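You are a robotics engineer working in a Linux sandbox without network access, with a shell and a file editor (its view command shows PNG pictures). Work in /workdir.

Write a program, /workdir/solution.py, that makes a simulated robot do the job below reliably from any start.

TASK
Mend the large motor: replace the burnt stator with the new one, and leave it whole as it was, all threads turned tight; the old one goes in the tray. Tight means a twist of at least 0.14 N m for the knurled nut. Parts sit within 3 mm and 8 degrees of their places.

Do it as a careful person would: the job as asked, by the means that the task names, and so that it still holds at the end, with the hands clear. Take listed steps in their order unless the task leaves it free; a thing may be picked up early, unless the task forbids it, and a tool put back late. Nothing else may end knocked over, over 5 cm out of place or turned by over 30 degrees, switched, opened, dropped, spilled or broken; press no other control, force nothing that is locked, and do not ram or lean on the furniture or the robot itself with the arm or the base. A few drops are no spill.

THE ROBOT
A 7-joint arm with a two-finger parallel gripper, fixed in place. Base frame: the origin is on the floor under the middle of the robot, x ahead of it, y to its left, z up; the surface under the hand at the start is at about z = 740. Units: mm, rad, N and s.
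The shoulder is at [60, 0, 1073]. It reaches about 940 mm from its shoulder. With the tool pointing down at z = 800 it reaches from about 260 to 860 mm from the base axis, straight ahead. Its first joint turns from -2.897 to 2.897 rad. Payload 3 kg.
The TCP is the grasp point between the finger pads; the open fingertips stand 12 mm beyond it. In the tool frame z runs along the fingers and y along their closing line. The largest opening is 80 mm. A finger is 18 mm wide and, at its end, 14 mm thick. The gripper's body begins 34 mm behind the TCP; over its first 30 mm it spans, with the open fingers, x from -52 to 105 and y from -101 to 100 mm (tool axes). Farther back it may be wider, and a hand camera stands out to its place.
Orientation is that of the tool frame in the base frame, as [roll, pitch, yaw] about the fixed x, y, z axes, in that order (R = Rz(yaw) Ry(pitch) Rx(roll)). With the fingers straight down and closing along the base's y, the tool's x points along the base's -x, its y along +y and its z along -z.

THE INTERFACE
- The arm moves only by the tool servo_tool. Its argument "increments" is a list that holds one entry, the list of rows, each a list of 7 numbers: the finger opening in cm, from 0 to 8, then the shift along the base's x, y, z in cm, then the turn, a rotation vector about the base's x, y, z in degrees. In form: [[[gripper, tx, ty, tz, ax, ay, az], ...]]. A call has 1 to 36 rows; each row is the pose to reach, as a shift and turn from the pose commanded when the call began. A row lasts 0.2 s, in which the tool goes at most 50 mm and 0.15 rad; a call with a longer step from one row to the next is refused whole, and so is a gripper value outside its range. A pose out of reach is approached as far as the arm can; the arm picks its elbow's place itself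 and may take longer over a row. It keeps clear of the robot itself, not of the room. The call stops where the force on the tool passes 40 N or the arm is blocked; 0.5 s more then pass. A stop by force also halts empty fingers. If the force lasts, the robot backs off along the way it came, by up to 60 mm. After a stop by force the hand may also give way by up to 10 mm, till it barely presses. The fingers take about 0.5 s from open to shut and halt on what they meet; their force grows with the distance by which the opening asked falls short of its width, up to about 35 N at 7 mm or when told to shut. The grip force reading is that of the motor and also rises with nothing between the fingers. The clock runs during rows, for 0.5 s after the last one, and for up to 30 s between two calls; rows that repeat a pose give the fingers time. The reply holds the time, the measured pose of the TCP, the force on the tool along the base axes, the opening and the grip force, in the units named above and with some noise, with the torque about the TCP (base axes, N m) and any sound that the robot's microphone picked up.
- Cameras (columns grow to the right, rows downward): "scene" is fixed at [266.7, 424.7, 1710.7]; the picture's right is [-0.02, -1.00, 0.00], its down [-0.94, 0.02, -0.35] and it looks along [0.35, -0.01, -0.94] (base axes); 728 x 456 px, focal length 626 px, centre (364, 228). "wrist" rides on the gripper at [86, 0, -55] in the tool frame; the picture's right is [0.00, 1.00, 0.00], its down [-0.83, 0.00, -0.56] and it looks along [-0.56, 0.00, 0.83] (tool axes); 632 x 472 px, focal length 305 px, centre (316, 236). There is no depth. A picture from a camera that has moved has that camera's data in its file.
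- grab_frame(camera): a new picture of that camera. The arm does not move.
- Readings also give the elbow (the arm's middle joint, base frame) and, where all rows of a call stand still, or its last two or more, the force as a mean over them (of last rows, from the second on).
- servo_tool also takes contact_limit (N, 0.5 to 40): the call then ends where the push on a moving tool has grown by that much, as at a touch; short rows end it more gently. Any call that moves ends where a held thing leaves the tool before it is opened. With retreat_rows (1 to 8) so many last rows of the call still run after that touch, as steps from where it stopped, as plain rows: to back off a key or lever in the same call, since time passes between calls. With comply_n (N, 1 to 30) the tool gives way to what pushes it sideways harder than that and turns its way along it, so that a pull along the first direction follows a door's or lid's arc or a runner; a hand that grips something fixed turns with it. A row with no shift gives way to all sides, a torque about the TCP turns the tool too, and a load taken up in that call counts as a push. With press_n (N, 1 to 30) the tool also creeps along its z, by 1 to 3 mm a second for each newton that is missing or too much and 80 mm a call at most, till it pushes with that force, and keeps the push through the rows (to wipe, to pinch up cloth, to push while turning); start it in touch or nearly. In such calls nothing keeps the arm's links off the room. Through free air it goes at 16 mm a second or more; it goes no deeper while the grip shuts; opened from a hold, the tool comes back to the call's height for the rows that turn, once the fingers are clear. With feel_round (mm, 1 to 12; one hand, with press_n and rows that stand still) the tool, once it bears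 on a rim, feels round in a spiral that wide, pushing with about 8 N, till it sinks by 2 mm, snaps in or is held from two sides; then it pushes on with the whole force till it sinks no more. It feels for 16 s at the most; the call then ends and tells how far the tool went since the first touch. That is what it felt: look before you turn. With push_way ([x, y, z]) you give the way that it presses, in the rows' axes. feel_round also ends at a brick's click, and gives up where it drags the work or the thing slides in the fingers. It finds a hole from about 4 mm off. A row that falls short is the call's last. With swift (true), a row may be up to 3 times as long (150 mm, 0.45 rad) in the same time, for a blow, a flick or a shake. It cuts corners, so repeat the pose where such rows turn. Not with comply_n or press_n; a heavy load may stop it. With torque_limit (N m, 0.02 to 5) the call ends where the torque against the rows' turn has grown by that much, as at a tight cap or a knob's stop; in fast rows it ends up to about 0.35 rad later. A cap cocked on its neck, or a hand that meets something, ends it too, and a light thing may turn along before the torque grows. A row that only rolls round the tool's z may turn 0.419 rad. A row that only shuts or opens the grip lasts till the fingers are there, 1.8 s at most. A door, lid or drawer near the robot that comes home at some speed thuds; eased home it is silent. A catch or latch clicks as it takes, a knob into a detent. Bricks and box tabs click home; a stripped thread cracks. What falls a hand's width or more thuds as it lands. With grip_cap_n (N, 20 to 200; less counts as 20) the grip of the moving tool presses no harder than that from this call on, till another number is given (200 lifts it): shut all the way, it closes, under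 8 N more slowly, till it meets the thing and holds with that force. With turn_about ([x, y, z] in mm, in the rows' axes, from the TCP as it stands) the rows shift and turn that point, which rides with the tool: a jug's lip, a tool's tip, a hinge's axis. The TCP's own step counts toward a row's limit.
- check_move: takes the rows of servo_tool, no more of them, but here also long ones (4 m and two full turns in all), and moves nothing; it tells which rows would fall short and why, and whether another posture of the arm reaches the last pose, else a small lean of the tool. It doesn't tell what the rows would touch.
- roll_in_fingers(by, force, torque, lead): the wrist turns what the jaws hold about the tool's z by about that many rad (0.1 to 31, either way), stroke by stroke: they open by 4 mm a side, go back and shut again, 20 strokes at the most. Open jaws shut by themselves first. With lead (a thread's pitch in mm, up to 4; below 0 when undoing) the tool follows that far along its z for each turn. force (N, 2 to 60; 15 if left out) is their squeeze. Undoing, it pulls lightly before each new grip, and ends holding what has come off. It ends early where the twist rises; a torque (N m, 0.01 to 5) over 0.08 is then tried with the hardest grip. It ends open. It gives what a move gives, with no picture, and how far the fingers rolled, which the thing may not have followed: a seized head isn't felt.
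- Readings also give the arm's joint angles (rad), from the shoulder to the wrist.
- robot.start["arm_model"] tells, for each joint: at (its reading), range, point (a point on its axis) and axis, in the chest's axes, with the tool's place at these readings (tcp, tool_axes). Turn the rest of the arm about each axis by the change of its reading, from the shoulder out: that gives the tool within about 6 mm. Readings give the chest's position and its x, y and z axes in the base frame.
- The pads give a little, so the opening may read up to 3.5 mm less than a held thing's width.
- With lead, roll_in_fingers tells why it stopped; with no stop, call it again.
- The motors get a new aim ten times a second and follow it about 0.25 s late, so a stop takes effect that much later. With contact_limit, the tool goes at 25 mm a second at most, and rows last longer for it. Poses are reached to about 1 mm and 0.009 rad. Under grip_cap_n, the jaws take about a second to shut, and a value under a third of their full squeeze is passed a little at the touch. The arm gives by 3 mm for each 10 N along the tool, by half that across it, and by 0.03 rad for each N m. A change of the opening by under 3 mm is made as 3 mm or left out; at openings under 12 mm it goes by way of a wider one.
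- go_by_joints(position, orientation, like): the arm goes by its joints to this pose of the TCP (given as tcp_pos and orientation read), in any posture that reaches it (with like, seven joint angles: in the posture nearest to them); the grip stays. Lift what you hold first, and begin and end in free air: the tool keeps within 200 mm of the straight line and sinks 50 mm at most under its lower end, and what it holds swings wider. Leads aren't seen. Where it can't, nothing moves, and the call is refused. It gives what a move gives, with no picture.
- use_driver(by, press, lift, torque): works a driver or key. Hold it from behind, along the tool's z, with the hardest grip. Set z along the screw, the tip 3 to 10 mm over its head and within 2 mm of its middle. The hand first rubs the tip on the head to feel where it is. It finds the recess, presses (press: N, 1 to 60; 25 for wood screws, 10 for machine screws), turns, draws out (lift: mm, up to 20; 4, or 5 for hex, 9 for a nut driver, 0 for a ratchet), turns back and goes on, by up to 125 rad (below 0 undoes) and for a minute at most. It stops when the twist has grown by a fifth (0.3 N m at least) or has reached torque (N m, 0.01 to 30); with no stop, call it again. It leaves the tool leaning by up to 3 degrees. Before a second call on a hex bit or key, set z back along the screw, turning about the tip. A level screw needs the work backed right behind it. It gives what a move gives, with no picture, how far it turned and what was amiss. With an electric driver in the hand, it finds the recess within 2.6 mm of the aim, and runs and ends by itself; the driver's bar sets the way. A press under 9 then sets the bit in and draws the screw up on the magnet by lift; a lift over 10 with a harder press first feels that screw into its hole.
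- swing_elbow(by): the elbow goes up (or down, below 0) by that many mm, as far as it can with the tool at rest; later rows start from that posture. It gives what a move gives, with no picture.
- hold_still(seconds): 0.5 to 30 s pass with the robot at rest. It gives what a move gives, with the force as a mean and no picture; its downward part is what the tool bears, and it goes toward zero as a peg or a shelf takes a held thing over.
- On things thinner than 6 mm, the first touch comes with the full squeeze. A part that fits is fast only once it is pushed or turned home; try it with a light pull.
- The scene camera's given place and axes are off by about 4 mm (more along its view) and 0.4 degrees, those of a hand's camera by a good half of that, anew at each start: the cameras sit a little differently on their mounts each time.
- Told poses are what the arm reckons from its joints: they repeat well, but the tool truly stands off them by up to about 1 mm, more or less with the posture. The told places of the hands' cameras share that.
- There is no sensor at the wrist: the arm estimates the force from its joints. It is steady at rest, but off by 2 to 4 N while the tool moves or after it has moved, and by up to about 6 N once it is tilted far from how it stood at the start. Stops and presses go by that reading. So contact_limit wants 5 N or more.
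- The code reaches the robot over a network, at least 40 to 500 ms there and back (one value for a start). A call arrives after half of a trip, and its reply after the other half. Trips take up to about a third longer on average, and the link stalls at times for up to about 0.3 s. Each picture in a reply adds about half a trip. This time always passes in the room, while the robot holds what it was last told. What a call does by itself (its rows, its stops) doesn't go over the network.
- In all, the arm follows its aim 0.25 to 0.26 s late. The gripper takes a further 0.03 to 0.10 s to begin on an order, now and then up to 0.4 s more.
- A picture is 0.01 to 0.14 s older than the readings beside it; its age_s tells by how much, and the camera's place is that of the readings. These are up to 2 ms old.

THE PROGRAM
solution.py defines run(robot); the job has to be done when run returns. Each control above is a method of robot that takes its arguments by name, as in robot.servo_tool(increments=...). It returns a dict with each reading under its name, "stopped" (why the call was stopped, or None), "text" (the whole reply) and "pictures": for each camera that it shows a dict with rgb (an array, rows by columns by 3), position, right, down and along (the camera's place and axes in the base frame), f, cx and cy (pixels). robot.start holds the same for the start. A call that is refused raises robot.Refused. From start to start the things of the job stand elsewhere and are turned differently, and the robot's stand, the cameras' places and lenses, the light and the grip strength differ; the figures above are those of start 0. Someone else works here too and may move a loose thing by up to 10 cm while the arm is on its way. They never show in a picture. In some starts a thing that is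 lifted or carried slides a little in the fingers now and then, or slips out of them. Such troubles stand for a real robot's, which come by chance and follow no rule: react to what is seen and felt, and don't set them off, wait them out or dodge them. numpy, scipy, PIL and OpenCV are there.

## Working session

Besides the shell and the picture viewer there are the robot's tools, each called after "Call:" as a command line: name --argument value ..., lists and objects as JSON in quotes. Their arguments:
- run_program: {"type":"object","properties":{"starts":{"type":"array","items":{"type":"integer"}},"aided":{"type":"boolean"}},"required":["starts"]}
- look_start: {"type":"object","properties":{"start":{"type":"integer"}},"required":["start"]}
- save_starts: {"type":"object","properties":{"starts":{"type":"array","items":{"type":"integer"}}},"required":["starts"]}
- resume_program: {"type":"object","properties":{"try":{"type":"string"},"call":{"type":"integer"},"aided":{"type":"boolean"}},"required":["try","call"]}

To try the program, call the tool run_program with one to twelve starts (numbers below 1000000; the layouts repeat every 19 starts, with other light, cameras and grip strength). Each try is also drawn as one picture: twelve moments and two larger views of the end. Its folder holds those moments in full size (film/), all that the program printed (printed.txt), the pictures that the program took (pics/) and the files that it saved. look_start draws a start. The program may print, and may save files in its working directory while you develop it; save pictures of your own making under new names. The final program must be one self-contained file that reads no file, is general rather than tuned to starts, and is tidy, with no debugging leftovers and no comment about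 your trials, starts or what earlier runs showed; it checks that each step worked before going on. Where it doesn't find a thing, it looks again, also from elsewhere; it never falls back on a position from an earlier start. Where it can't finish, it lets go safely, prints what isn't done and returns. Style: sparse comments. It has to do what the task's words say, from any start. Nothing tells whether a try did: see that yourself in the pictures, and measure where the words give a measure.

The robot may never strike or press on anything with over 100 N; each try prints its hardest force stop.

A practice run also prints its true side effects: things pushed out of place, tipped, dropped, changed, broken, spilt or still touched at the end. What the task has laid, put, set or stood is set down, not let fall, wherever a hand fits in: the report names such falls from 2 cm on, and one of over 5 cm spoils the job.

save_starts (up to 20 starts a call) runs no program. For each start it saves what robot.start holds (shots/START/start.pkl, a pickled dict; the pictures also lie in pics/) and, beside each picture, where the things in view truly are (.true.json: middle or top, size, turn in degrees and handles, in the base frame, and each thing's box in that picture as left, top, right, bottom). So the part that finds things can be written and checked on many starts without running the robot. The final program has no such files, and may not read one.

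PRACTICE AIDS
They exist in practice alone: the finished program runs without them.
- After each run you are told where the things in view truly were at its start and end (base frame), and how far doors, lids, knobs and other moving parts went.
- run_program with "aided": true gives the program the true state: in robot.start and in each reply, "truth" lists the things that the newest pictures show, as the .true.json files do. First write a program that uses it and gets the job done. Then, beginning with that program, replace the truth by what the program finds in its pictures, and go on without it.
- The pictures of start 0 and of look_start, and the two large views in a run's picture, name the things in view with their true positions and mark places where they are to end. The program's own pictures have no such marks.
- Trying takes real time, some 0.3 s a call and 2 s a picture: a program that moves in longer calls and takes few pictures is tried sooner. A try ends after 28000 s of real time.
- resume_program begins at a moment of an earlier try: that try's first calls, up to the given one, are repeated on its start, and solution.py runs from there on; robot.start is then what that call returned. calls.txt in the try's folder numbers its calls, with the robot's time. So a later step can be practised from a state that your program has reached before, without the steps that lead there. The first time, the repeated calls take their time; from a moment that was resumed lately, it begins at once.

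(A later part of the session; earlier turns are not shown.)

View /tmp/m0.png

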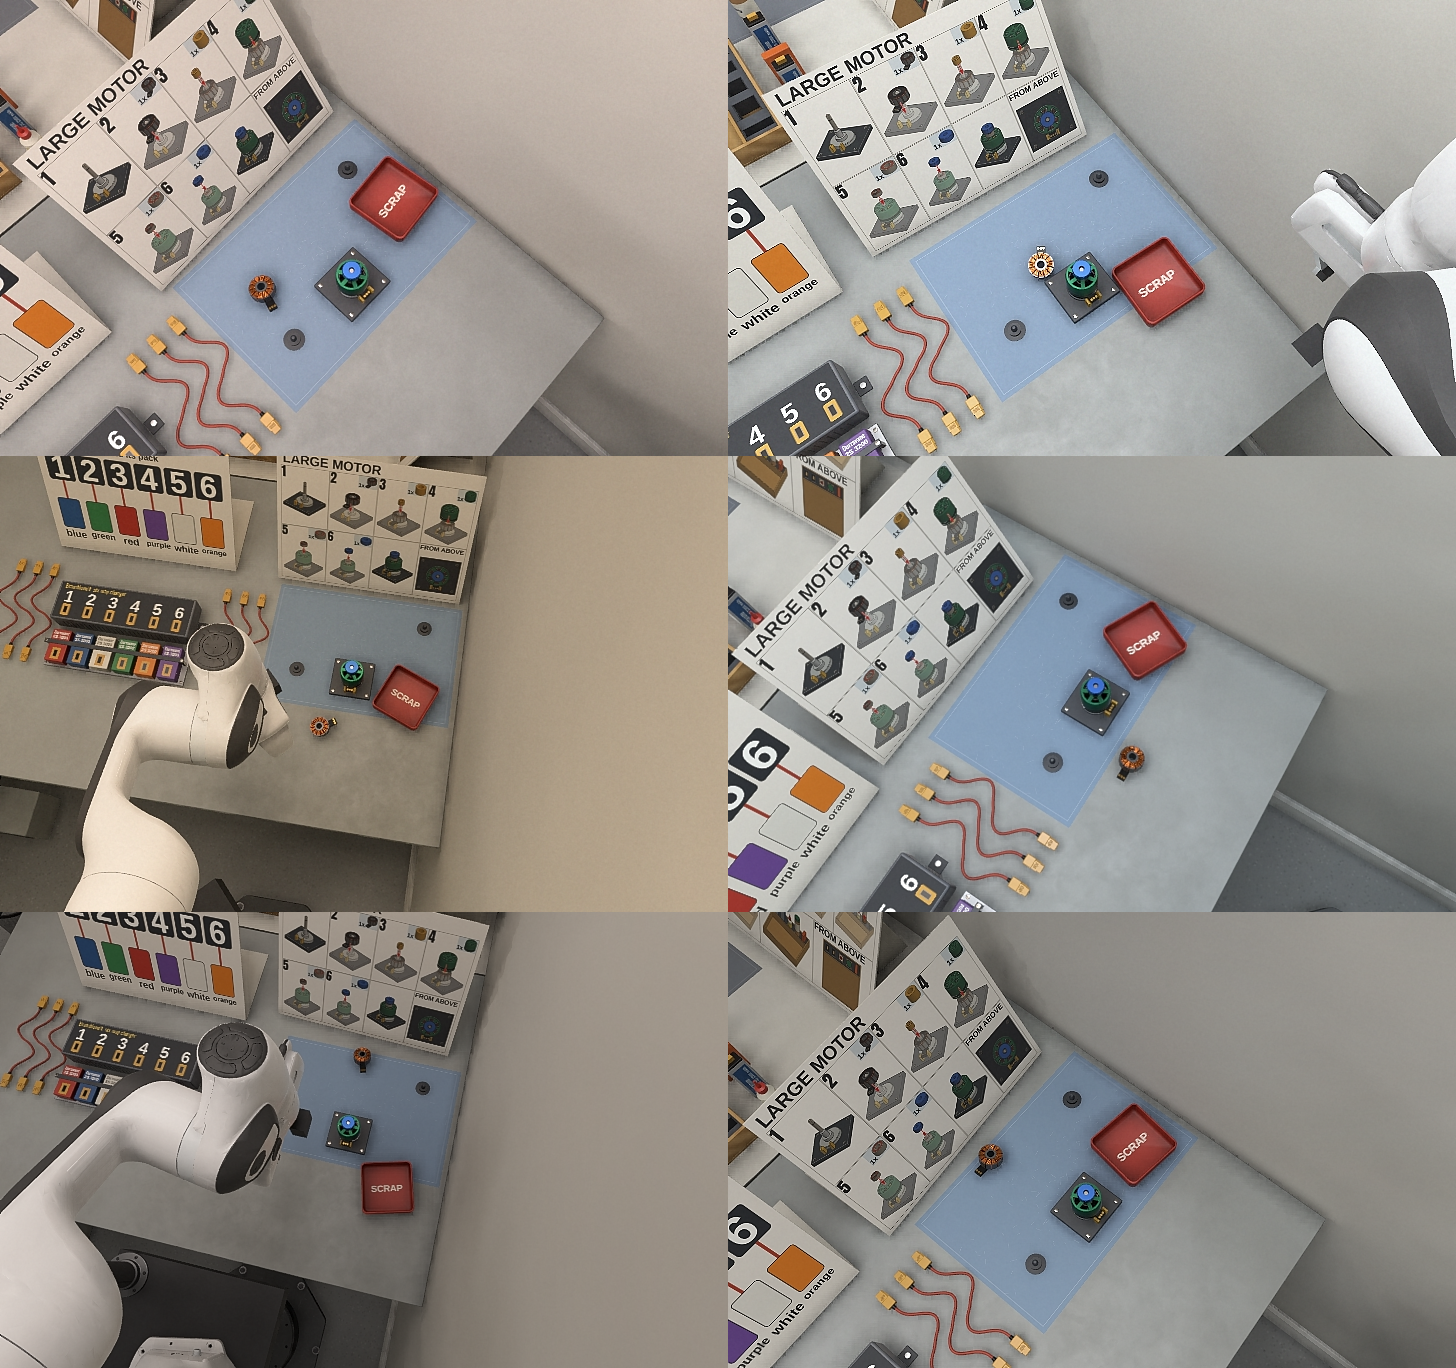

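View /tmp/m1.png

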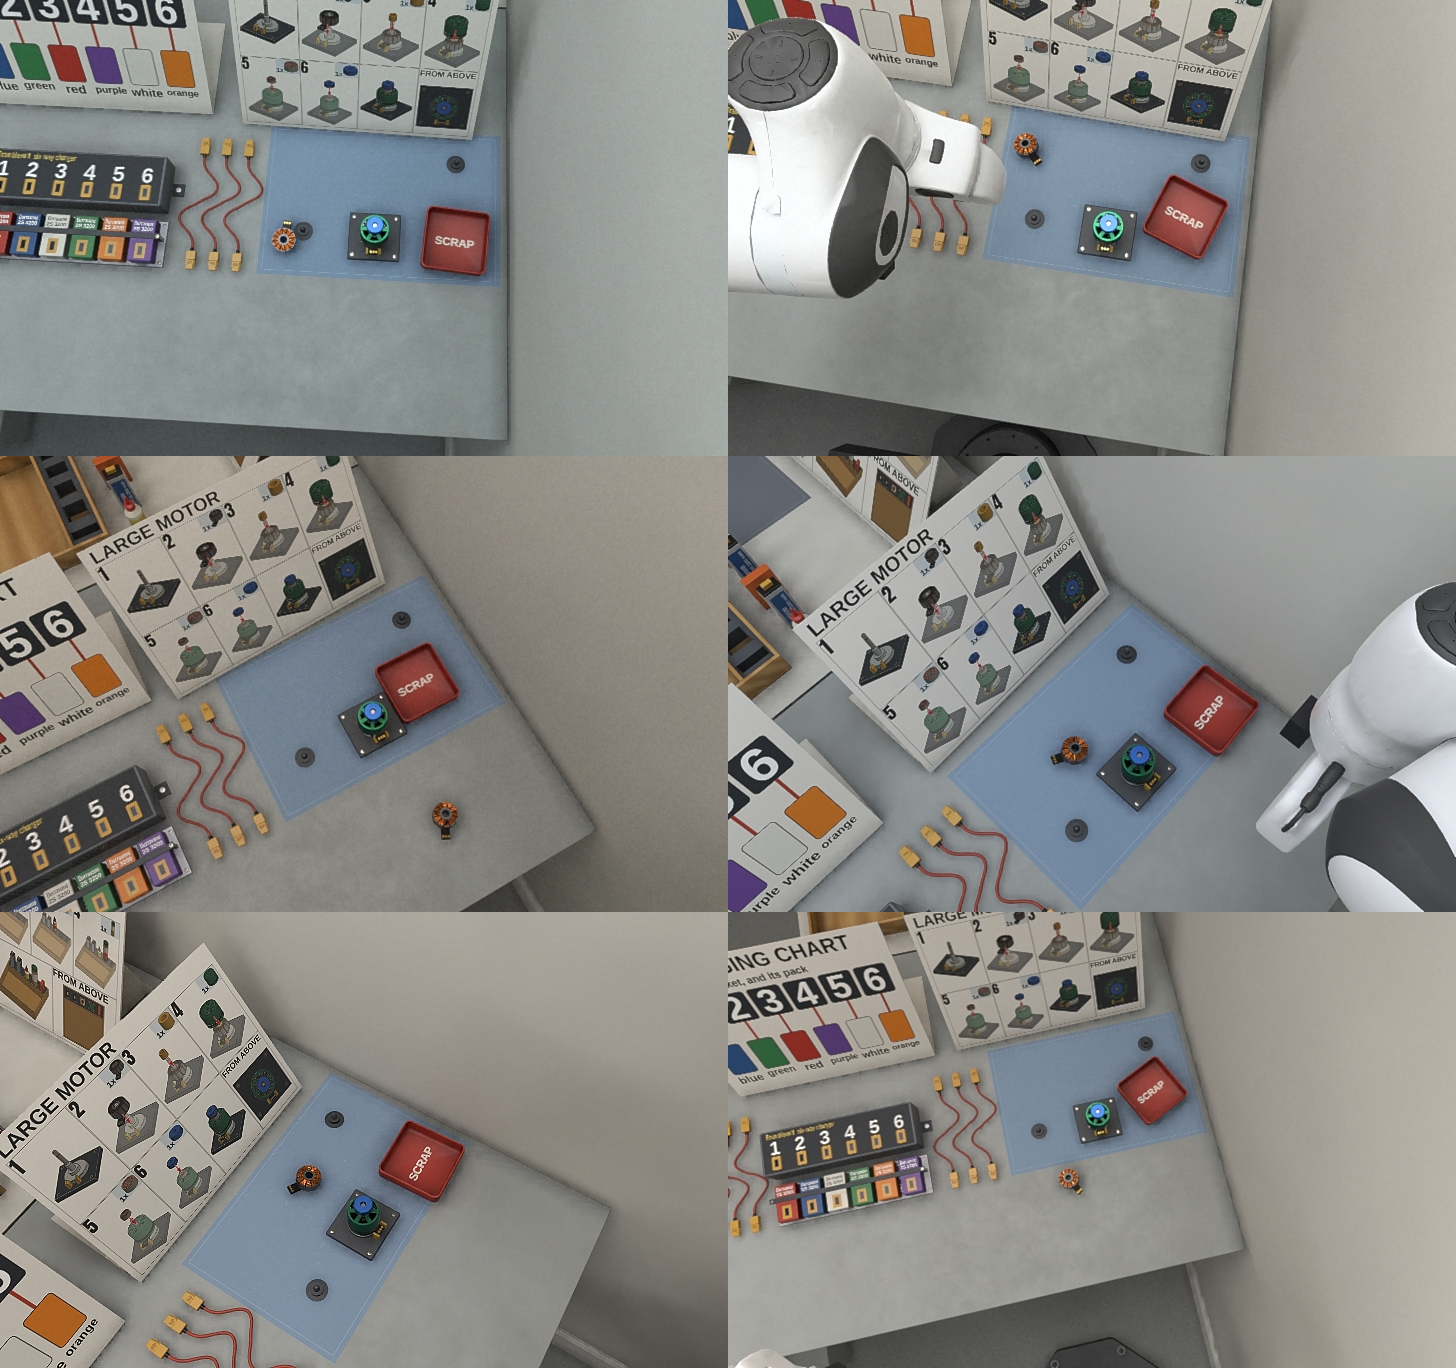

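View /tmp/m2.png

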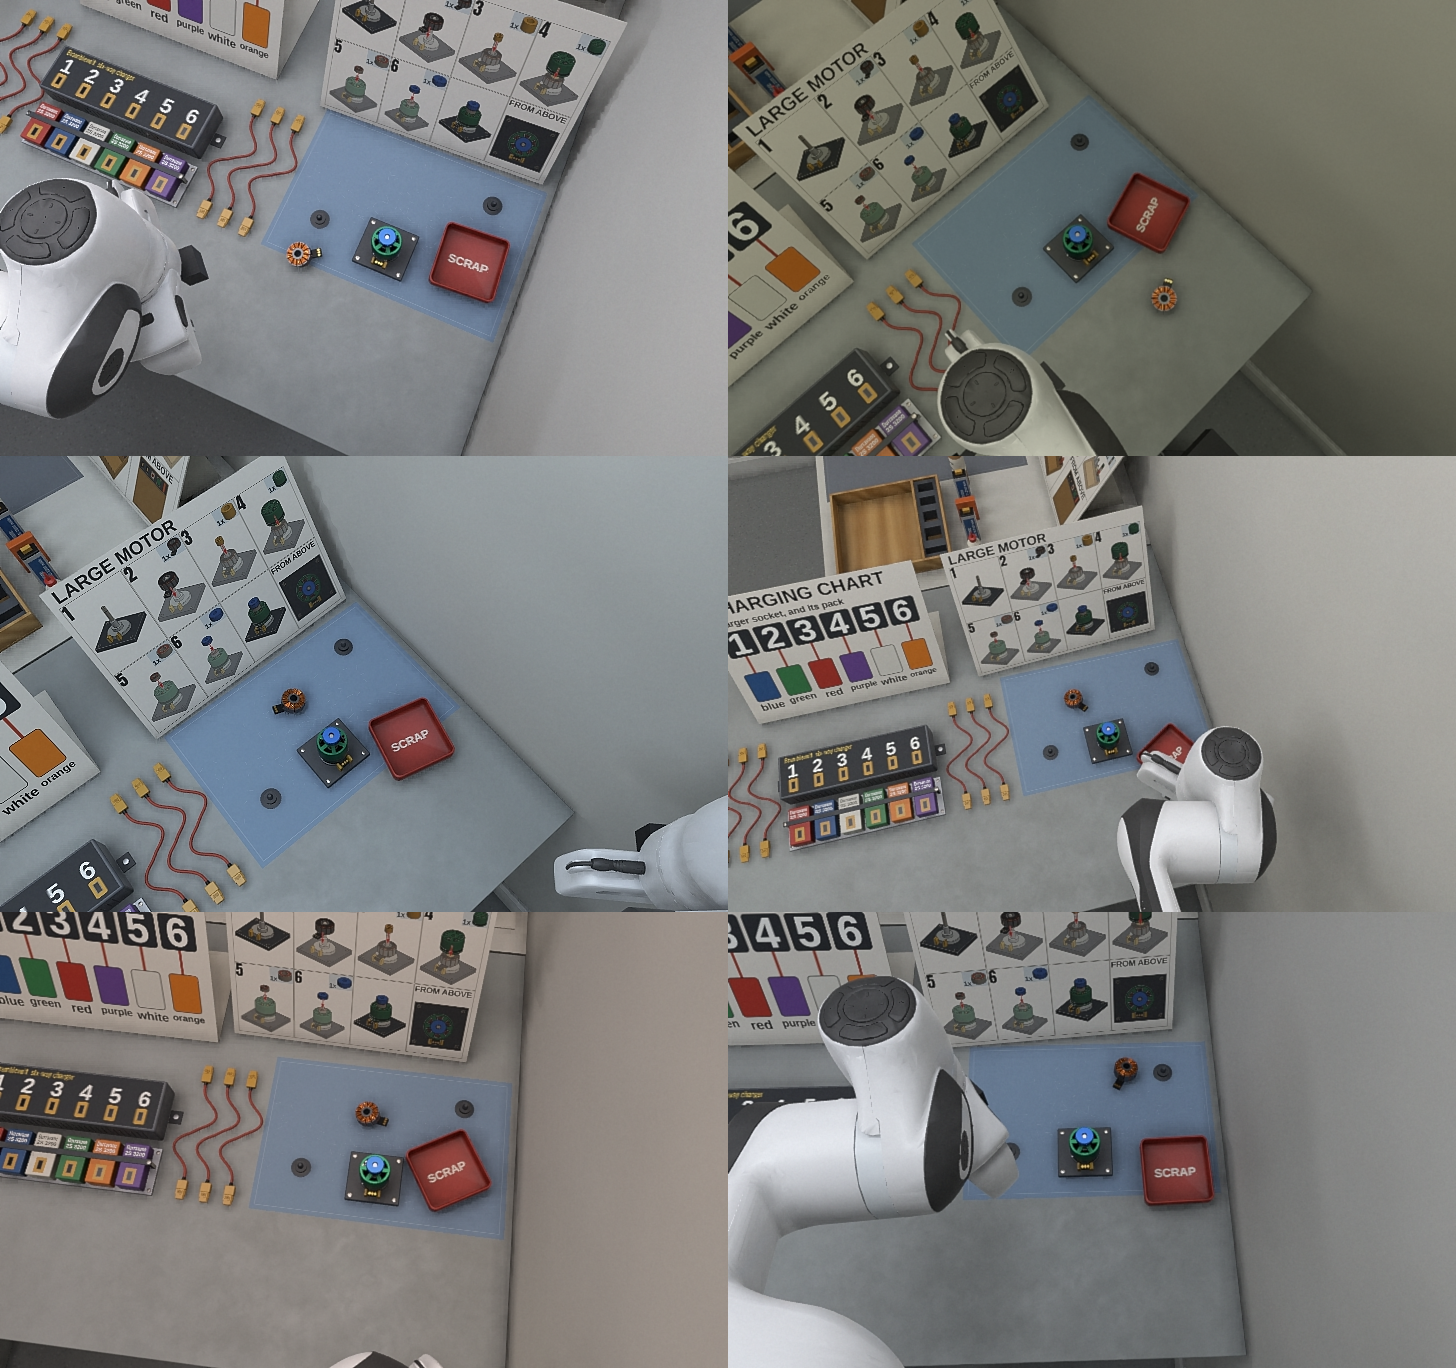

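```bash
mkdir -p /workdir/dev && cd /workdir && cat > dev/lib0.py <<'EOF'
import numpy as np, cv2, pickle, time
from scipy.spatial.transform import Rotation as Rot

def Rz(a): return Rot.from_euler('z', a).as_matrix()
DOWN = np.diag([-1., 1., -1.])
def down(yaw): return Rz(yaw) @ DOWN

class Arm:
    def __init__(s, robot):
        s.r = robot; s.last = robot.start; s.grip = 80.0
        s.sync(); s.n = 0
    def pos(s): return np.array(s.last['tcp_pos'], float)
    def rot(s): return Rot.from_euler('xyz', s.last['orientation']).as_matrix()
    def sync(s): s.p, s.R = s.pos(), s.rot()
    def rows(s, p, R, grip, step=40., astep=0.13):
        d = np.asarray(p, float) - s.p
        rv = Rot.from_matrix(R @ s.R.T).as_rotvec()
        n = max(1, int(np.ceil(np.linalg.norm(d) / step)), int(np.ceil(np.linalg.norm(rv) / astep)))
        return [[grip / 10, *(d * k / n / 10), *np.degrees(rv * k / n)] for k in range(1, n + 1)]
    def go(s, p=None, R=None, grip=None, step=40., hold=1, verbose=False, **kw):
        p = s.p if p is None else np.asarray(p, float); R = s.R if R is None else R
        if grip is not None: s.grip = grip
        rows = s.rows(p, R, s.grip, step)
        rows += [rows[-1]] * hold
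        assert len(rows) <= 36
        s.last = s.r.servo_tool(increments=[[[float(x) for x in r] for r in rows]], **kw)
        if s.last['stopped']: s.sync()
        else: s.p, s.R = p, R
        if verbose: print(s.last['text'])
        else: print('go', np.round(p, 1), '->', s.last['tcp_pos'], s.last['orientation'], 'F', s.last['ft_force'], 'T', s.last['torque'], 'w', s.last['grip_width'], s.last['grasp_force'], s.last['stopped'], 't', s.last['clock'], list(s.last.get('pictures', {})))
        return s.last
    def snap(s, name, cam='wrist'):
        o = s.r.grab_frame(camera=cam)
        d = dict(o['pictures'][cam]); d['tcp'] = s.pos(); d['R'] = s.rot(); d['truth'] = o.get('truth'); d['w'] = s.last['grip_width']
        pickle.dump(d, open(f'{name}.pkl', 'wb'))
        cv2.imwrite(f'{name}.png', d['rgb'][..., ::-1])
        return o
def thing(o, name):
    t = o['truth']
    if isinstance(t, dict): t = t['things']
    for x in t:
        if x['name'] == name: return x
EOF
cat dev/lib0.py > solution.py; cat >> solution.py <<'EOF'

def run(robot):
    a = Arm(robot)
    print(type(robot.start['truth']), robot.start['truth'])
    nut = thing(robot.start, 'knurled nut'); M = np.array(nut['centre']); psi = np.radians(nut['yaw'])
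    st = np.array(thing(robot.start, 'new stator')['centre'])
    y0 = psi + np.pi / 2
    a.go([M[0], M[1], 950], down(y0), verbose=True)
    o = a.snap('v0'); print(o['text'], o.keys())
    a.go([M[0], M[1], 860], down(y0)); a.snap('v1')
    a.go([M[0], M[1], 840], down(y0)); a.snap('v2')
    a.go([M[0], M[1], 840], down(y0 - 1.57)); a.snap('v3')
    a.go([M[0], M[1], 900], down(y0))
    a.go([st[0], st[1], 900], down(y0))
    a.go([st[0], st[1], 800], down(y0)); a.snap('v4')
    a.go([st[0], st[1], 800], down(y0 - 1.57)); a.snap('v5')
    P = M + Rz(psi) @ [-110, 0, 0]
    a.go([st[0], st[1], 900], down(y0))
    a.go([P[0], P[1], 900], down(y0))
    a.go([P[0], P[1], 790], down(y0)); a.snap('v6')
    a.go([P[0], P[1], 900], down(y0))
EOF
```

```text
(no output)
```

Call:
run_program --starts '[0]' --aided true

```text
start 0: the program ran to its end; ended at 30 s after 19 calls; force stops 0; side effects: none; picture: runs/002_start0/film.png
truly, at the start (base frame, mm): new stator middle [507.0, 568.0, 752.0], turned -61.0 degrees; motor bell middle [520.0, 431.0, 783.0], turned -45.0 degrees; ball bearing middle [520.0, 431.0, 804.0], turned -45.0 degrees; knurled nut middle [520.0, 431.0, 817.0], turned -45.0 degrees; burnt stator middle [514.0, 426.0, 771.0], turned -45.0 degrees; scrap top [660.0, 359.0, 744.0], turned -39.0 degrees; yellow plug middle [257.0, 614.0, 745.0], turned -45.0 degrees; yellow plug middle [286.0, 586.0, 745.0], turned -45.0 degrees; yellow plug middle [314.0, 557.0, 745.0], turned -45.0 degrees; charging lead middle [330.0, 687.0, 743.0]; charging lead middle [358.0, 658.0, 743.0]; charging lead middle [387.0, 630.0, 743.0]; yellow plug middle [403.0, 760.0, 745.0], turned -45.0 degrees; yellow plug middle [431.0, 731.0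, 745.0], turned -45.0 degrees; yellow plug middle [459.0, 703.0, 745.0], turned -45.0 degrees
truly, at the end (base frame, mm): new stator middle [507.0, 568.0, 752.0], turned -61.0 degrees; spacer sleeve middle [520.0, 431.0, 790.0], turned -45.0 degrees; motor bell middle [520.0, 431.0, 783.0], turned -45.0 degrees; ball bearing middle [520.0, 431.0, 804.0], turned -45.0 degrees; knurled nut middle [520.0, 431.0, 817.0], turned -45.0 degrees; burnt stator middle [514.0, 426.0, 771.0], turned -45.0 degrees; scrap top [660.0, 359.0, 744.0], turned -39.0 degrees; charging lead middle [387.0, 630.0, 743.0]; yellow plug middle [314.0, 557.0, 745.0], turned -45.0 degrees; charging lead middle [358.0, 658.0, 743.0]; yellow plug middle [286.0, 586.0, 745.0], turned -45.0 degrees; yellow plug middle [459.0, 703.0, 745.0], turned -45.0 degrees; charging lead middle [330.0, 687.0, 743.0]; yellow plug middle [431.0, 731.0, 745.0], turned -45.0 degrees; yellow plug middle [403.0, 760.0, 745.0], turned -45.0 degrees; tray middle [660.0, 359.0, 752.0], turned -39.0 degrees
, [447.0, 690.0, 745.0], [340.0, 625.0, 742.0], [327.0, 570.0, 745.0]], 'top_z': 745.0}, {'name': 'yellow plug', 'centre': [403.0, 760.0, 745.0], 'size': [17.0, 10.0, 38.0], 'yaw': -45.0, 'tilt': 90, 'foot_top_z': [740.0, 750.0]}, {'name': 'yellow plug', 'centre': [431.0, 731.0, 745.0], 'size': [17.0, 10.0, 38.0], 'yaw': -45.0, 'tilt': 90, 'foot_top_z': [740.0, 750.0]}, {'name': 'yellow plug', 'centre': [459.0, 703.0, 745.0], 'size': [17.0, 10.0, 38.0], 'yaw': -45.0, 'tilt': 90, 'foot_top_z': [740.0, 750.0]}]
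clock: 3.0
tcp_pos: [519.9, 430.4, 949.7]
orientation: [3.138, -0.002, -2.356]
ft_force: [0.8, 0.4, -1.2]
torque: [-0.08, 0.1, 0.03]
grip_width: 79.9
grasp_force: 0.1
joint angles: [0.929, 0.384, -0.192, 1.88, 0.098, 0.89, -0.096]
elbow: [187.9, 145.0, 1336.0]
joints allow a turn about the tool's z of: [2.618, -4.189]
chest position: [-0.0, -0.1, 1073.1]
chest axes: [[1.0, -0.0001, 0.0], [0.0001, 1.0, 0.0], [0.0, 0.0, 1.0]]
taken dict_keys(['stopped', 'text', 'taken', 'truth', 'pictures'])
go [520. 431. 860.] -> [520.0, 430.9, 859.8] [3.138, -0.002, -2.356] F [0.7, 0.0, 0.4] T [0.01, 0.2, 0.18] w 79.9 0.0 None t 4.9 []
go [520. 431. 840.] -> [520.2, 430.1, 840.2] [3.138, -0.002, -2.356] F [0.1, -0.8, -1.2] T [0.12, -0.04, 0.19] w 79.9 0.0 None t 6.4 []
go [520. 431. 840.] -> [519.8, 431.0, 840.1] [-3.141, 0.0, 2.355] F [0.8, -0.4, -0.5] T [-0.03, 0.07, 0.03] w 79.9 0.0 None t 10.2 []
go [520. 431. 900.] -> [520.2, 430.4, 899.7] [-3.14, -0.002, -2.357] F [0.6, 0.2, -1.4] T [0.05, 0.2, 0.07] w 79.9 0.0 None t 14.1 []
go [507. 568. 900.] -> [506.8, 567.7, 899.7] [-3.14, -0.002, -2.358] F [0.8, 0.5, -1.5] T [-0.05, 0.27, 0.09] w 79.9 0.1 None t 15.8 []
go [507. 568. 800.] -> [506.9, 567.8, 800.0] [-3.14, -0.002, -2.358] F [0.2, -1.2, -0.6] T [0.12, 0.22, 0.14] w 79.9 0.1 None t 17.3 []
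go [507. 568. 800.] -> [507.1, 568.1, 799.8] [-3.14, -0.002, 2.356] F [-0.4, -0.3, -3.1] T [0.13, 0.03, 0.26] w 79.9 0.1 None t 21.2 []
go [507. 568. 900.] -> [507.2, 567.7, 900.4] [3.14, 0.0, -2.354] F [-1.2, -1.7, 0.5] T [0.19, -0.04, 0.11] w 79.9 0.0 None t 25.1 []
go [442.2 508.8 900. ] -> [441.9, 508.2, 900.0] [3.14, 0.002, -2.356] F [0.4, -0.9, -0.9] T [0.12, 0.12, -0.03] w 79.9 0.2 None t 26.6 []
go [442.2 508.8 790. ] -> [442.2, 508.7, 789.1] [3.14, 0.0, -2.356] F [-1.6, -0.9, -0.9] T [0.09, -0.24, 0.09] w 79.9 0.1 None t 28.2 []
go [442.2 508.8 900. ] -> [442.0, 508.2, 899.7] [3.14, 0.002, -2.356] F [1.1, -2.3, -1.2] T [0.25, 0.19, -0.05] w 79.9 0.0 None t 30.0 []
```

```bash
cd /workdir; ls -R runs/002_start0 | head -60; cat runs/002_start0/calls.txt | cut -c1-200; cat > dev/mont.py <<'EOF'
import sys, cv2, numpy as np
out=sys.argv[1]; cols=int(sys.argv[2]); fs=sys.argv[3:]
ims=[cv2.imread(f) for f in fs]
h=max(i.shape[0] for i in ims); w=max(i.shape[1] for i in ims)
rows=(len(ims)+cols-1)//cols
W=np.zeros((rows*h,cols*w,3),np.uint8)
for k,i in enumerate(ims):
    i=i.copy(); cv2.putText(i,fs[k][-28:],(4,14),0,0.5,(0,255,255),1)
    W[(k//cols)*h:(k//cols)*h+i.shape[0],(k%cols)*w:(k%cols)*w+i.shape[1]]=i
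cv2.imwrite(out,W)
EOF
cd runs/002_start0; python3 ../../dev/mont.py /tmp/a.png 2 v0.png v2.png v3.png v4.png v5.png v6.png
```

```text
runs/002_start0:
calls.txt
film
film.png
pics
printed.txt
solution.py
v0.pkl
v0.png
v1.pkl
v1.png
v2.pkl
v2.png
v3.pkl
v3.png
v4.pkl
v4.png
v5.pkl
v5.png
v6.pkl
v6.png

runs/002_start0/film:
00_0s.png
01_5s.png
02_5s.png
03_10s.png
04_10s.png
05_16s.png
06_16s.png
07_21s.png
08_21s.png
09_27s.png
10_27s.png
11_30s.png

runs/002_start0/pics:
000_scene.json
000_scene.png
000_wrist.json
000_wrist.png
002_wrist.json
002_wrist.png
004_wrist.json
004_wrist.png
007_wrist.json
007_wrist.png
010_wrist.json
010_wrist.png
015_wrist.json
015_wrist.png
018_wrist.json
018_wrist.png
023_wrist.json
023_wrist.png
1 3.0 s servo_tool
2 3.2 s grab_frame
3 4.9 s servo_tool
4 5.1 s grab_frame
5 6.4 s servo_tool
6 6.6 s grab_frame
7 10.2 s servo_tool
8 10.5 s grab_frame
9 14.1 s servo_tool
10 15.8 s servo_tool
11 17.3 s servo_tool
12 17.6 s grab_frame
13 21.2 s servo_tool
14 21.4 s grab_frame
15 25.1 s servo_tool
16 26.6 s servo_tool
17 28.2 s servo_tool
18 28.4 s grab_frame
19 30.0 s servo_tool
```

View /tmp/a.png

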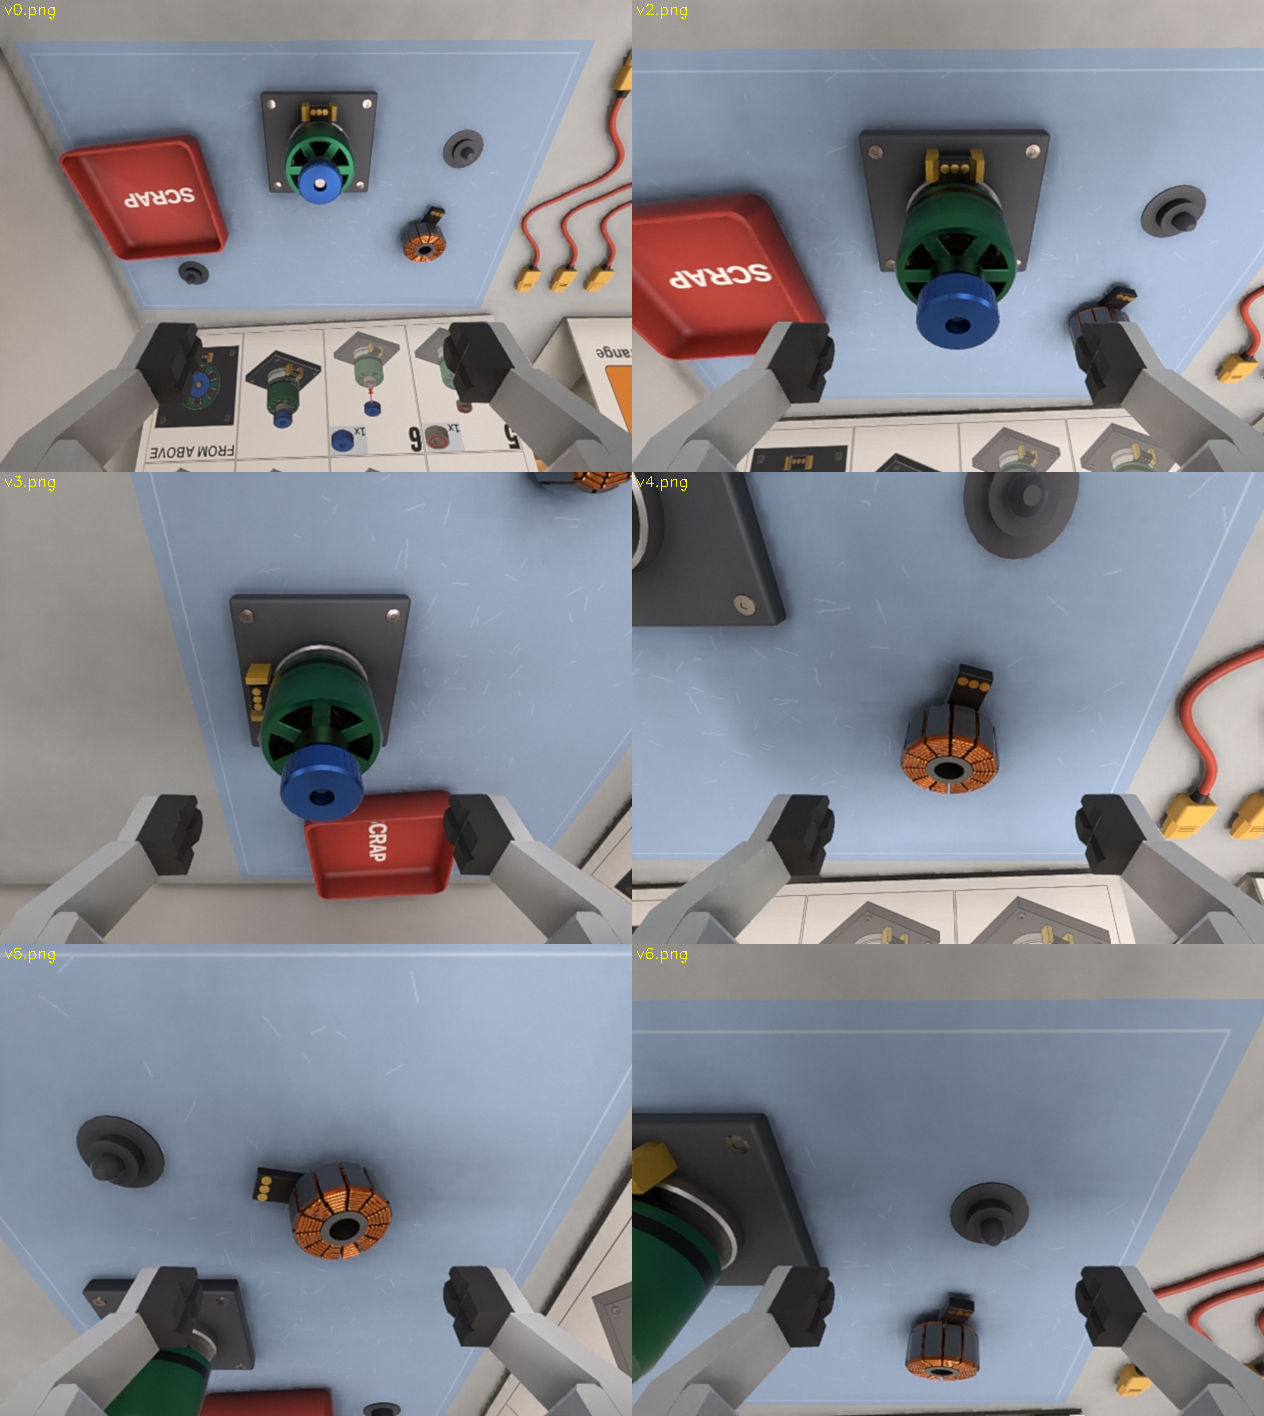

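```bash
cd /workdir/runs/002_start0; python3 -c "
import cv2, numpy as np
def c(f,x,y,w=230,h=260,s=3): 
    i=cv2.imread(f)[y:y+h,x:x+w]; i=(255*(i/255.)**0.7).astype('uint8'); return cv2.resize(i,None,fx=s,fy=s,interpolation=cv2.INTER_CUBIC)
a=np.hstack([c('v2.png',210,110),c('v3.png',205,110)])
b=np.hstack([c('v4.png',230,170,172,170,4),c('v5.png',235,180,173,170,4)])
cv2.imwrite('/tmp/a.png',np.vstack([a,b]))
cv2.imwrite('/tmp/b.png',np.hstack([c('v6.png',290,200,140,120,5),c('v2.png',40,290,180,180,3)[:540].repeat(1,0) if 0 else c('v2.png',100,300,140,120,5)]))
"
```

```text
(no output)
```

View /tmp/a.png

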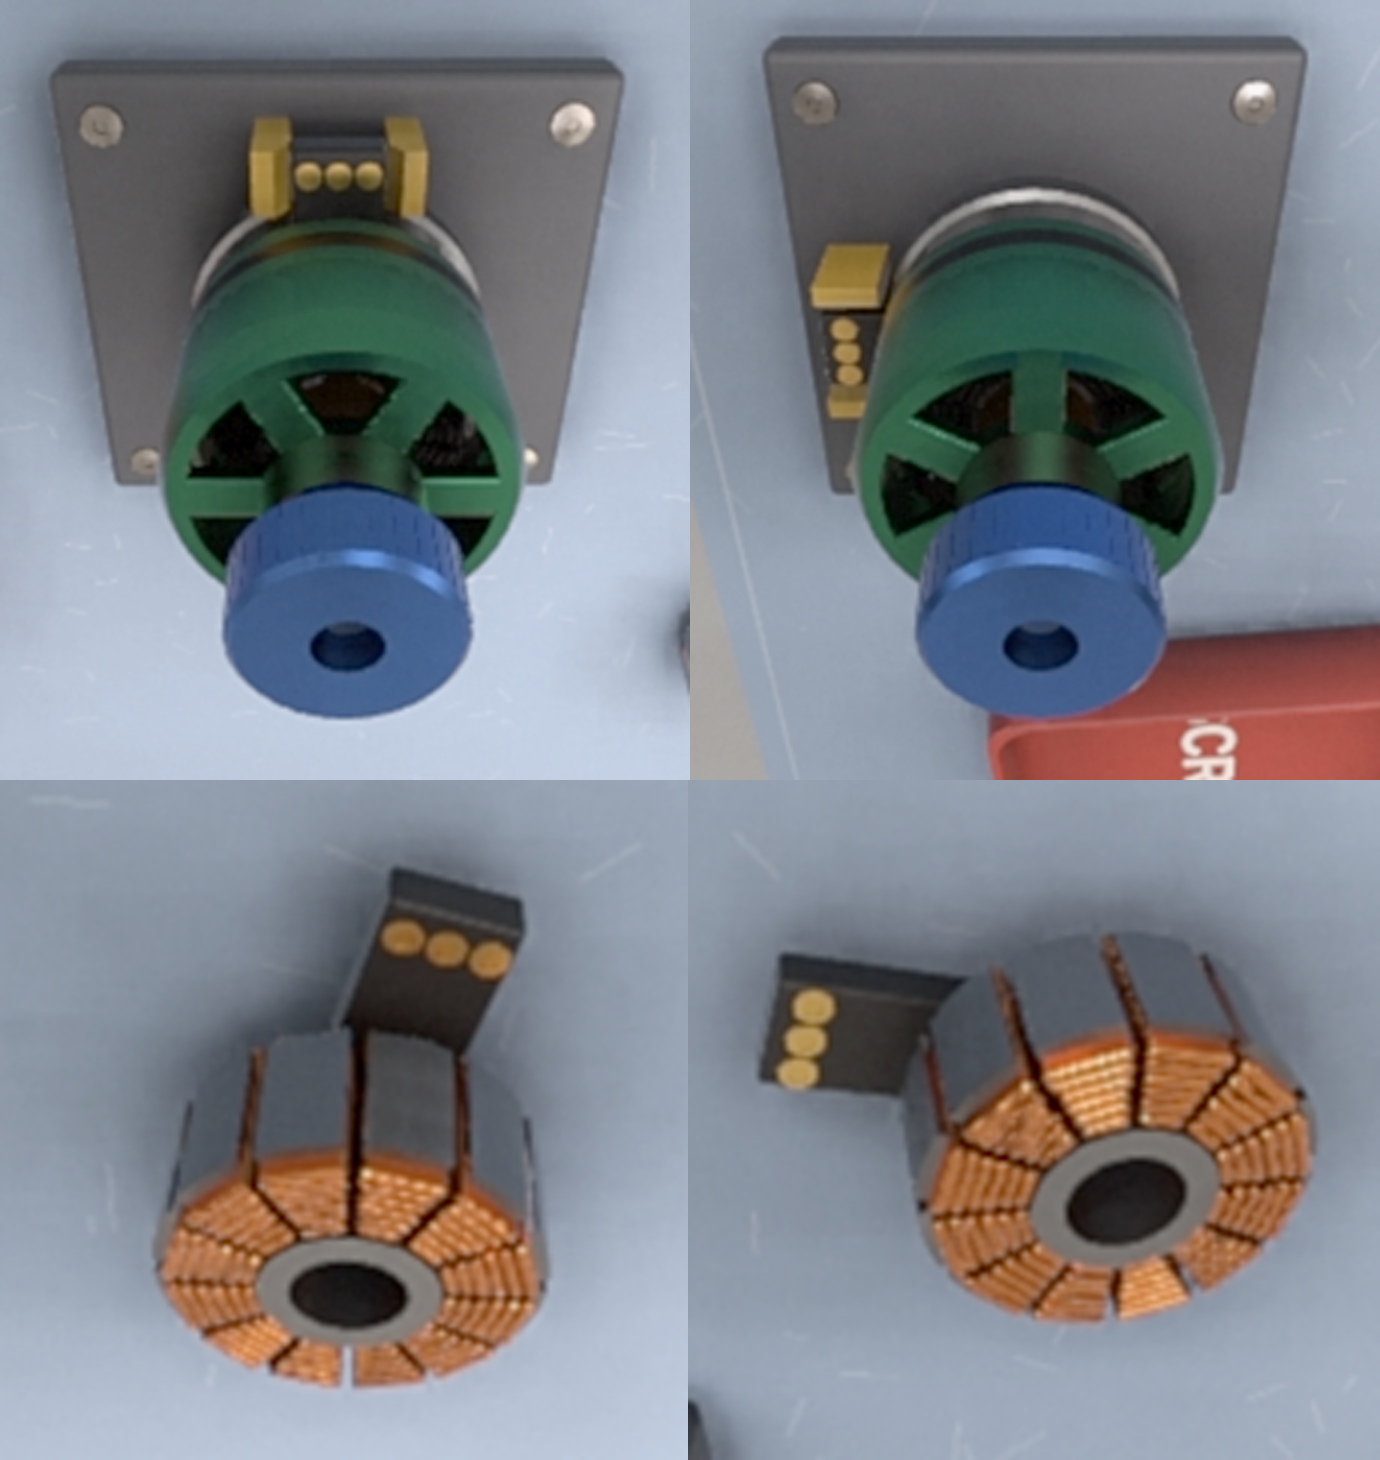

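View /workdir/runs/002_start0/film.png

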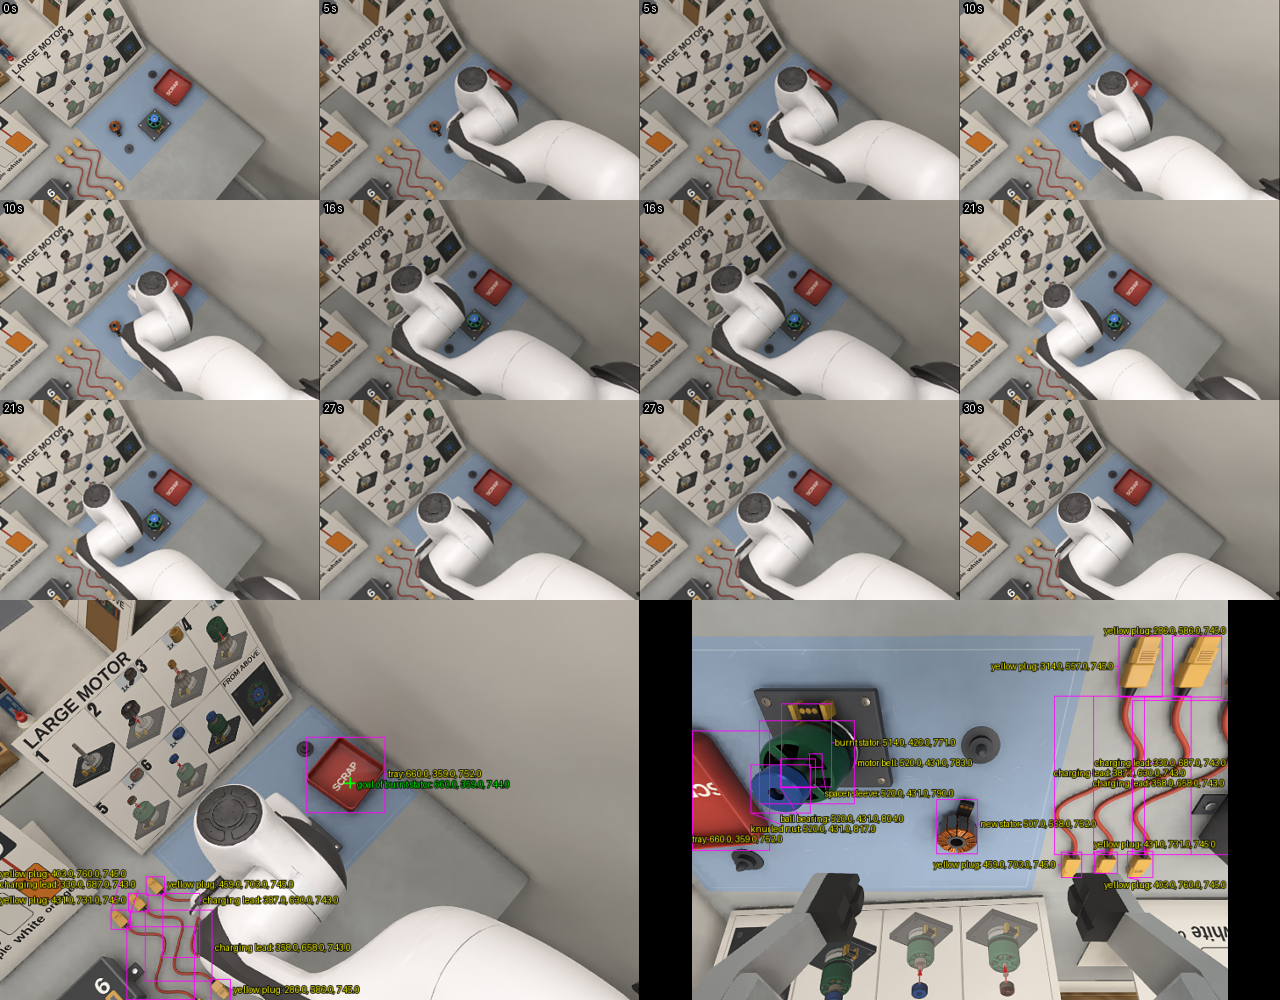

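```bash
cd /workdir; cat >> dev/lib0.py <<'EOF'
def show(o, names=('knurled nut', 'ball bearing', 'motor bell', 'spacer sleeve', 'burnt stator', 'new stator')):
    for n in names:
        x = thing(o, n)
        if x: print('   ', n, x['centre'], x['yaw'], x['tilt'], x['foot_top_z'])
def brief(o):
    print(' | '.join(l for l in o['text'].split('\n') if not l.startswith(('chest', 'elbow'))), '| stopped', o['stopped'])
EOF
cat dev/lib0.py > solution.py; cat >> solution.py <<'EOF'

def run(robot):
    a = Arm(robot)
    nut = thing(robot.start, 'knurled nut'); M = np.array(nut['centre']); psi = np.radians(nut['yaw'])
    y0 = psi + np.pi / 2
    a.go([M[0], M[1], 900], down(y0), grip=45)
    a.go([M[0], M[1], 840]); a.go([M[0], M[1], 818], step=10)
    show(a.snap('n0'))
    for k in range(8):
        o = robot.roll_in_fingers(by=-6.28, force=30, torque=0.6, lead=-1.25)
        brief(o); print([k for k in o.keys()]); a.last = o; a.sync()
        show(a.snap(f'n{k+1}'), ['knurled nut'])
        if o['grasp_force'] > 5: break
EOF
```

```text
(no output)
```

Call:
run_program --starts '[0]' --aided true

```text
start 0: the program ran to its end; ended at 81 s after 10 calls; force stops 0; side effects: mr nut is still touched; picture: runs/003_start0/film.png
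truly, at the start (base frame, mm): new stator middle [507.0, 568.0, 752.0], turned -61.0 degrees; motor bell middle [520.0, 431.0, 783.0], turned -45.0 degrees; ball bearing middle [520.0, 431.0, 804.0], turned -45.0 degrees; knurled nut middle [520.0, 431.0, 817.0], turned -45.0 degrees; burnt stator middle [514.0, 426.0, 771.0], turned -45.0 degrees; scrap top [660.0, 359.0, 744.0], turned -39.0 degrees; yellow plug middle [257.0, 614.0, 745.0], turned -45.0 degrees; yellow plug middle [286.0, 586.0, 745.0], turned -45.0 degrees; yellow plug middle [314.0, 557.0, 745.0], turned -45.0 degrees; charging lead middle [330.0, 687.0, 743.0]; charging lead middle [358.0, 658.0, 743.0]; charging lead middle [387.0, 630.0, 743.0]; yellow plug middle [403.0, 760.0, 745.0], turned -45.0 degrees; yellow plug middle [431.0, 731.0, 745.0], turned -45.0 degrees; yellow plug middle [459.0, 703.0, 745.0], turned -45.0 degrees
truly, at the end (base frame, mm): new stator middle [507.0, 568.0, 752.0], turned -61.0 degrees; spacer sleeve middle [520.0, 431.0, 790.0], turned -45.0 degrees; motor bell middle [520.0, 431.0, 783.0], turned -45.0 degrees; ball bearing middle [520.0, 431.0, 804.0], turned -45.0 degrees; knurled nut middle [520.0, 431.0, 820.0], turned 169.0 degrees; burnt stator middle [514.0, 426.0, 771.0], turned -45.0 degrees; scrap top [660.0, 359.0, 744.0], turned -39.0 degrees; tray middle [660.0, 359.0, 752.0], turned -39.0 degrees; charging lead middle [387.0, 630.0, 743.0]; yellow plug middle [314.0, 557.0, 745.0], turned -45.0 degrees; yellow plug middle [459.0, 703.0, 745.0], turned -45.0 degrees; charging lead middle [358.0, 658.0, 743.0]; yellow plug middle [286.0, 586.0, 745.0], turned -45.0 degrees; motor leaflet middle [738.0, 667.0, 873.0], turned -41.0 degrees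; yellow plug middle [431.0, 731.0, 745.0], turned -45.0 degrees; charging lead middle [330.0, 687.0, 743.0]
T [-0.02, 0.24, 0.02] w 45.1 0.2 None t 5.8 []
    knurled nut [520.0, 431.0, 817.0] -45.0 0 [809.0, 824.0]
    ball bearing [520.0, 431.0, 804.0] -45.0 0 [800.0, 809.0]
    motor bell [520.0, 431.0, 783.0] -45.0 0 [766.0, 800.0]
    spacer sleeve [520.0, 431.0, 790.0] -45.0 0 [784.0, 796.0]
    burnt stator [514.0, 426.0, 771.0] -45.0 0 [758.0, 784.0]
    new stator [507.0, 568.0, 752.0] -61.0 10 [734.0, 769.0]
clock: 30.9 | tcp_pos: [519.4, 430.7, 819.4] | orientation: [3.138, 0.001, 0.782] | ft_force: [-0.3, -0.6, 0.2] | mean force: [-0.18, -0.54, 0.16] | torque: [0.11, 0.21, -0.07] | grip_width: 42.5 | grasp_force: 0.0 | joint angles: [0.202, 0.714, 0.583, 1.871, -0.576, 0.733, -2.808] | fingers rolled: -6.283 | strokes: 3 | stopped None
['stopped', 'text', 'clock', 'tcp_pos', 'orientation', 'ft_force', 'mean force', 'torque', 'grip_width', 'grasp_force', 'joint angles', 'elbow', 'chest position', 'chest axes', 'fingers rolled', 'strokes', 'truth', 'pictures']
    knurled nut [520.0, 431.0, 818.0] -45.0 0 [811.0, 826.0]
clock: 63.6 | tcp_pos: [519.7, 431.0, 819.7] | orientation: [3.133, -0.007, 0.778] | ft_force: [-0.2, 1.0, 0.1] | mean force: [-0.26, 0.98, 0.05] | torque: [-0.02, 0.06, -0.08] | grip_width: 42.5 | grasp_force: 0.0 | joint angles: [0.136, 0.744, 0.656, 1.869, -0.663, 0.752, -2.751] | fingers rolled: -6.283 | strokes: 3 | stopped None
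['stopped', 'text', 'clock', 'tcp_pos', 'orientation', 'ft_force', 'mean force', 'torque', 'grip_width', 'grasp_force', 'joint angles', 'elbow', 'chest position', 'chest axes', 'fingers rolled', 'strokes', 'truth', 'pictures']
    knurled nut [520.0, 431.0, 819.0] -46.0 0 [812.0, 827.0]
clock: 80.1 | tcp_pos: [519.7, 431.1, 820.5] | orientation: [3.135, -0.007, 1.372] | ft_force: [3.9, -0.1, 0.4] | torque: [0.16, -0.09, -0.11] | grip_width: 27.6 | grasp_force: 27.5 | joint angles: [0.031, 0.805, 0.777, 1.862, -0.784, 0.799, -3.283] | the forearm leant on something, up to 29 N | stops so far: 1 | stopped: the arm was blocked; the commanded pose is now the measured one | fingers rolled: -3.002 | strokes: 2 | stopped the arm was blocked; the commanded pose is now the measured one
['stopped', 'text', 'clock', 'tcp_pos', 'orientation', 'ft_force', 'torque', 'grip_width', 'grasp_force', 'joint angles', 'elbow', 'the forearm leant on something, up to 29 N', 'chest position', 'chest axes', 'stops so far', 'fingers rolled', 'strokes', 'truth', 'pictures']
    knurled nut [520.0, 431.0, 820.0] 169.0 0 [813.0, 828.0]
```

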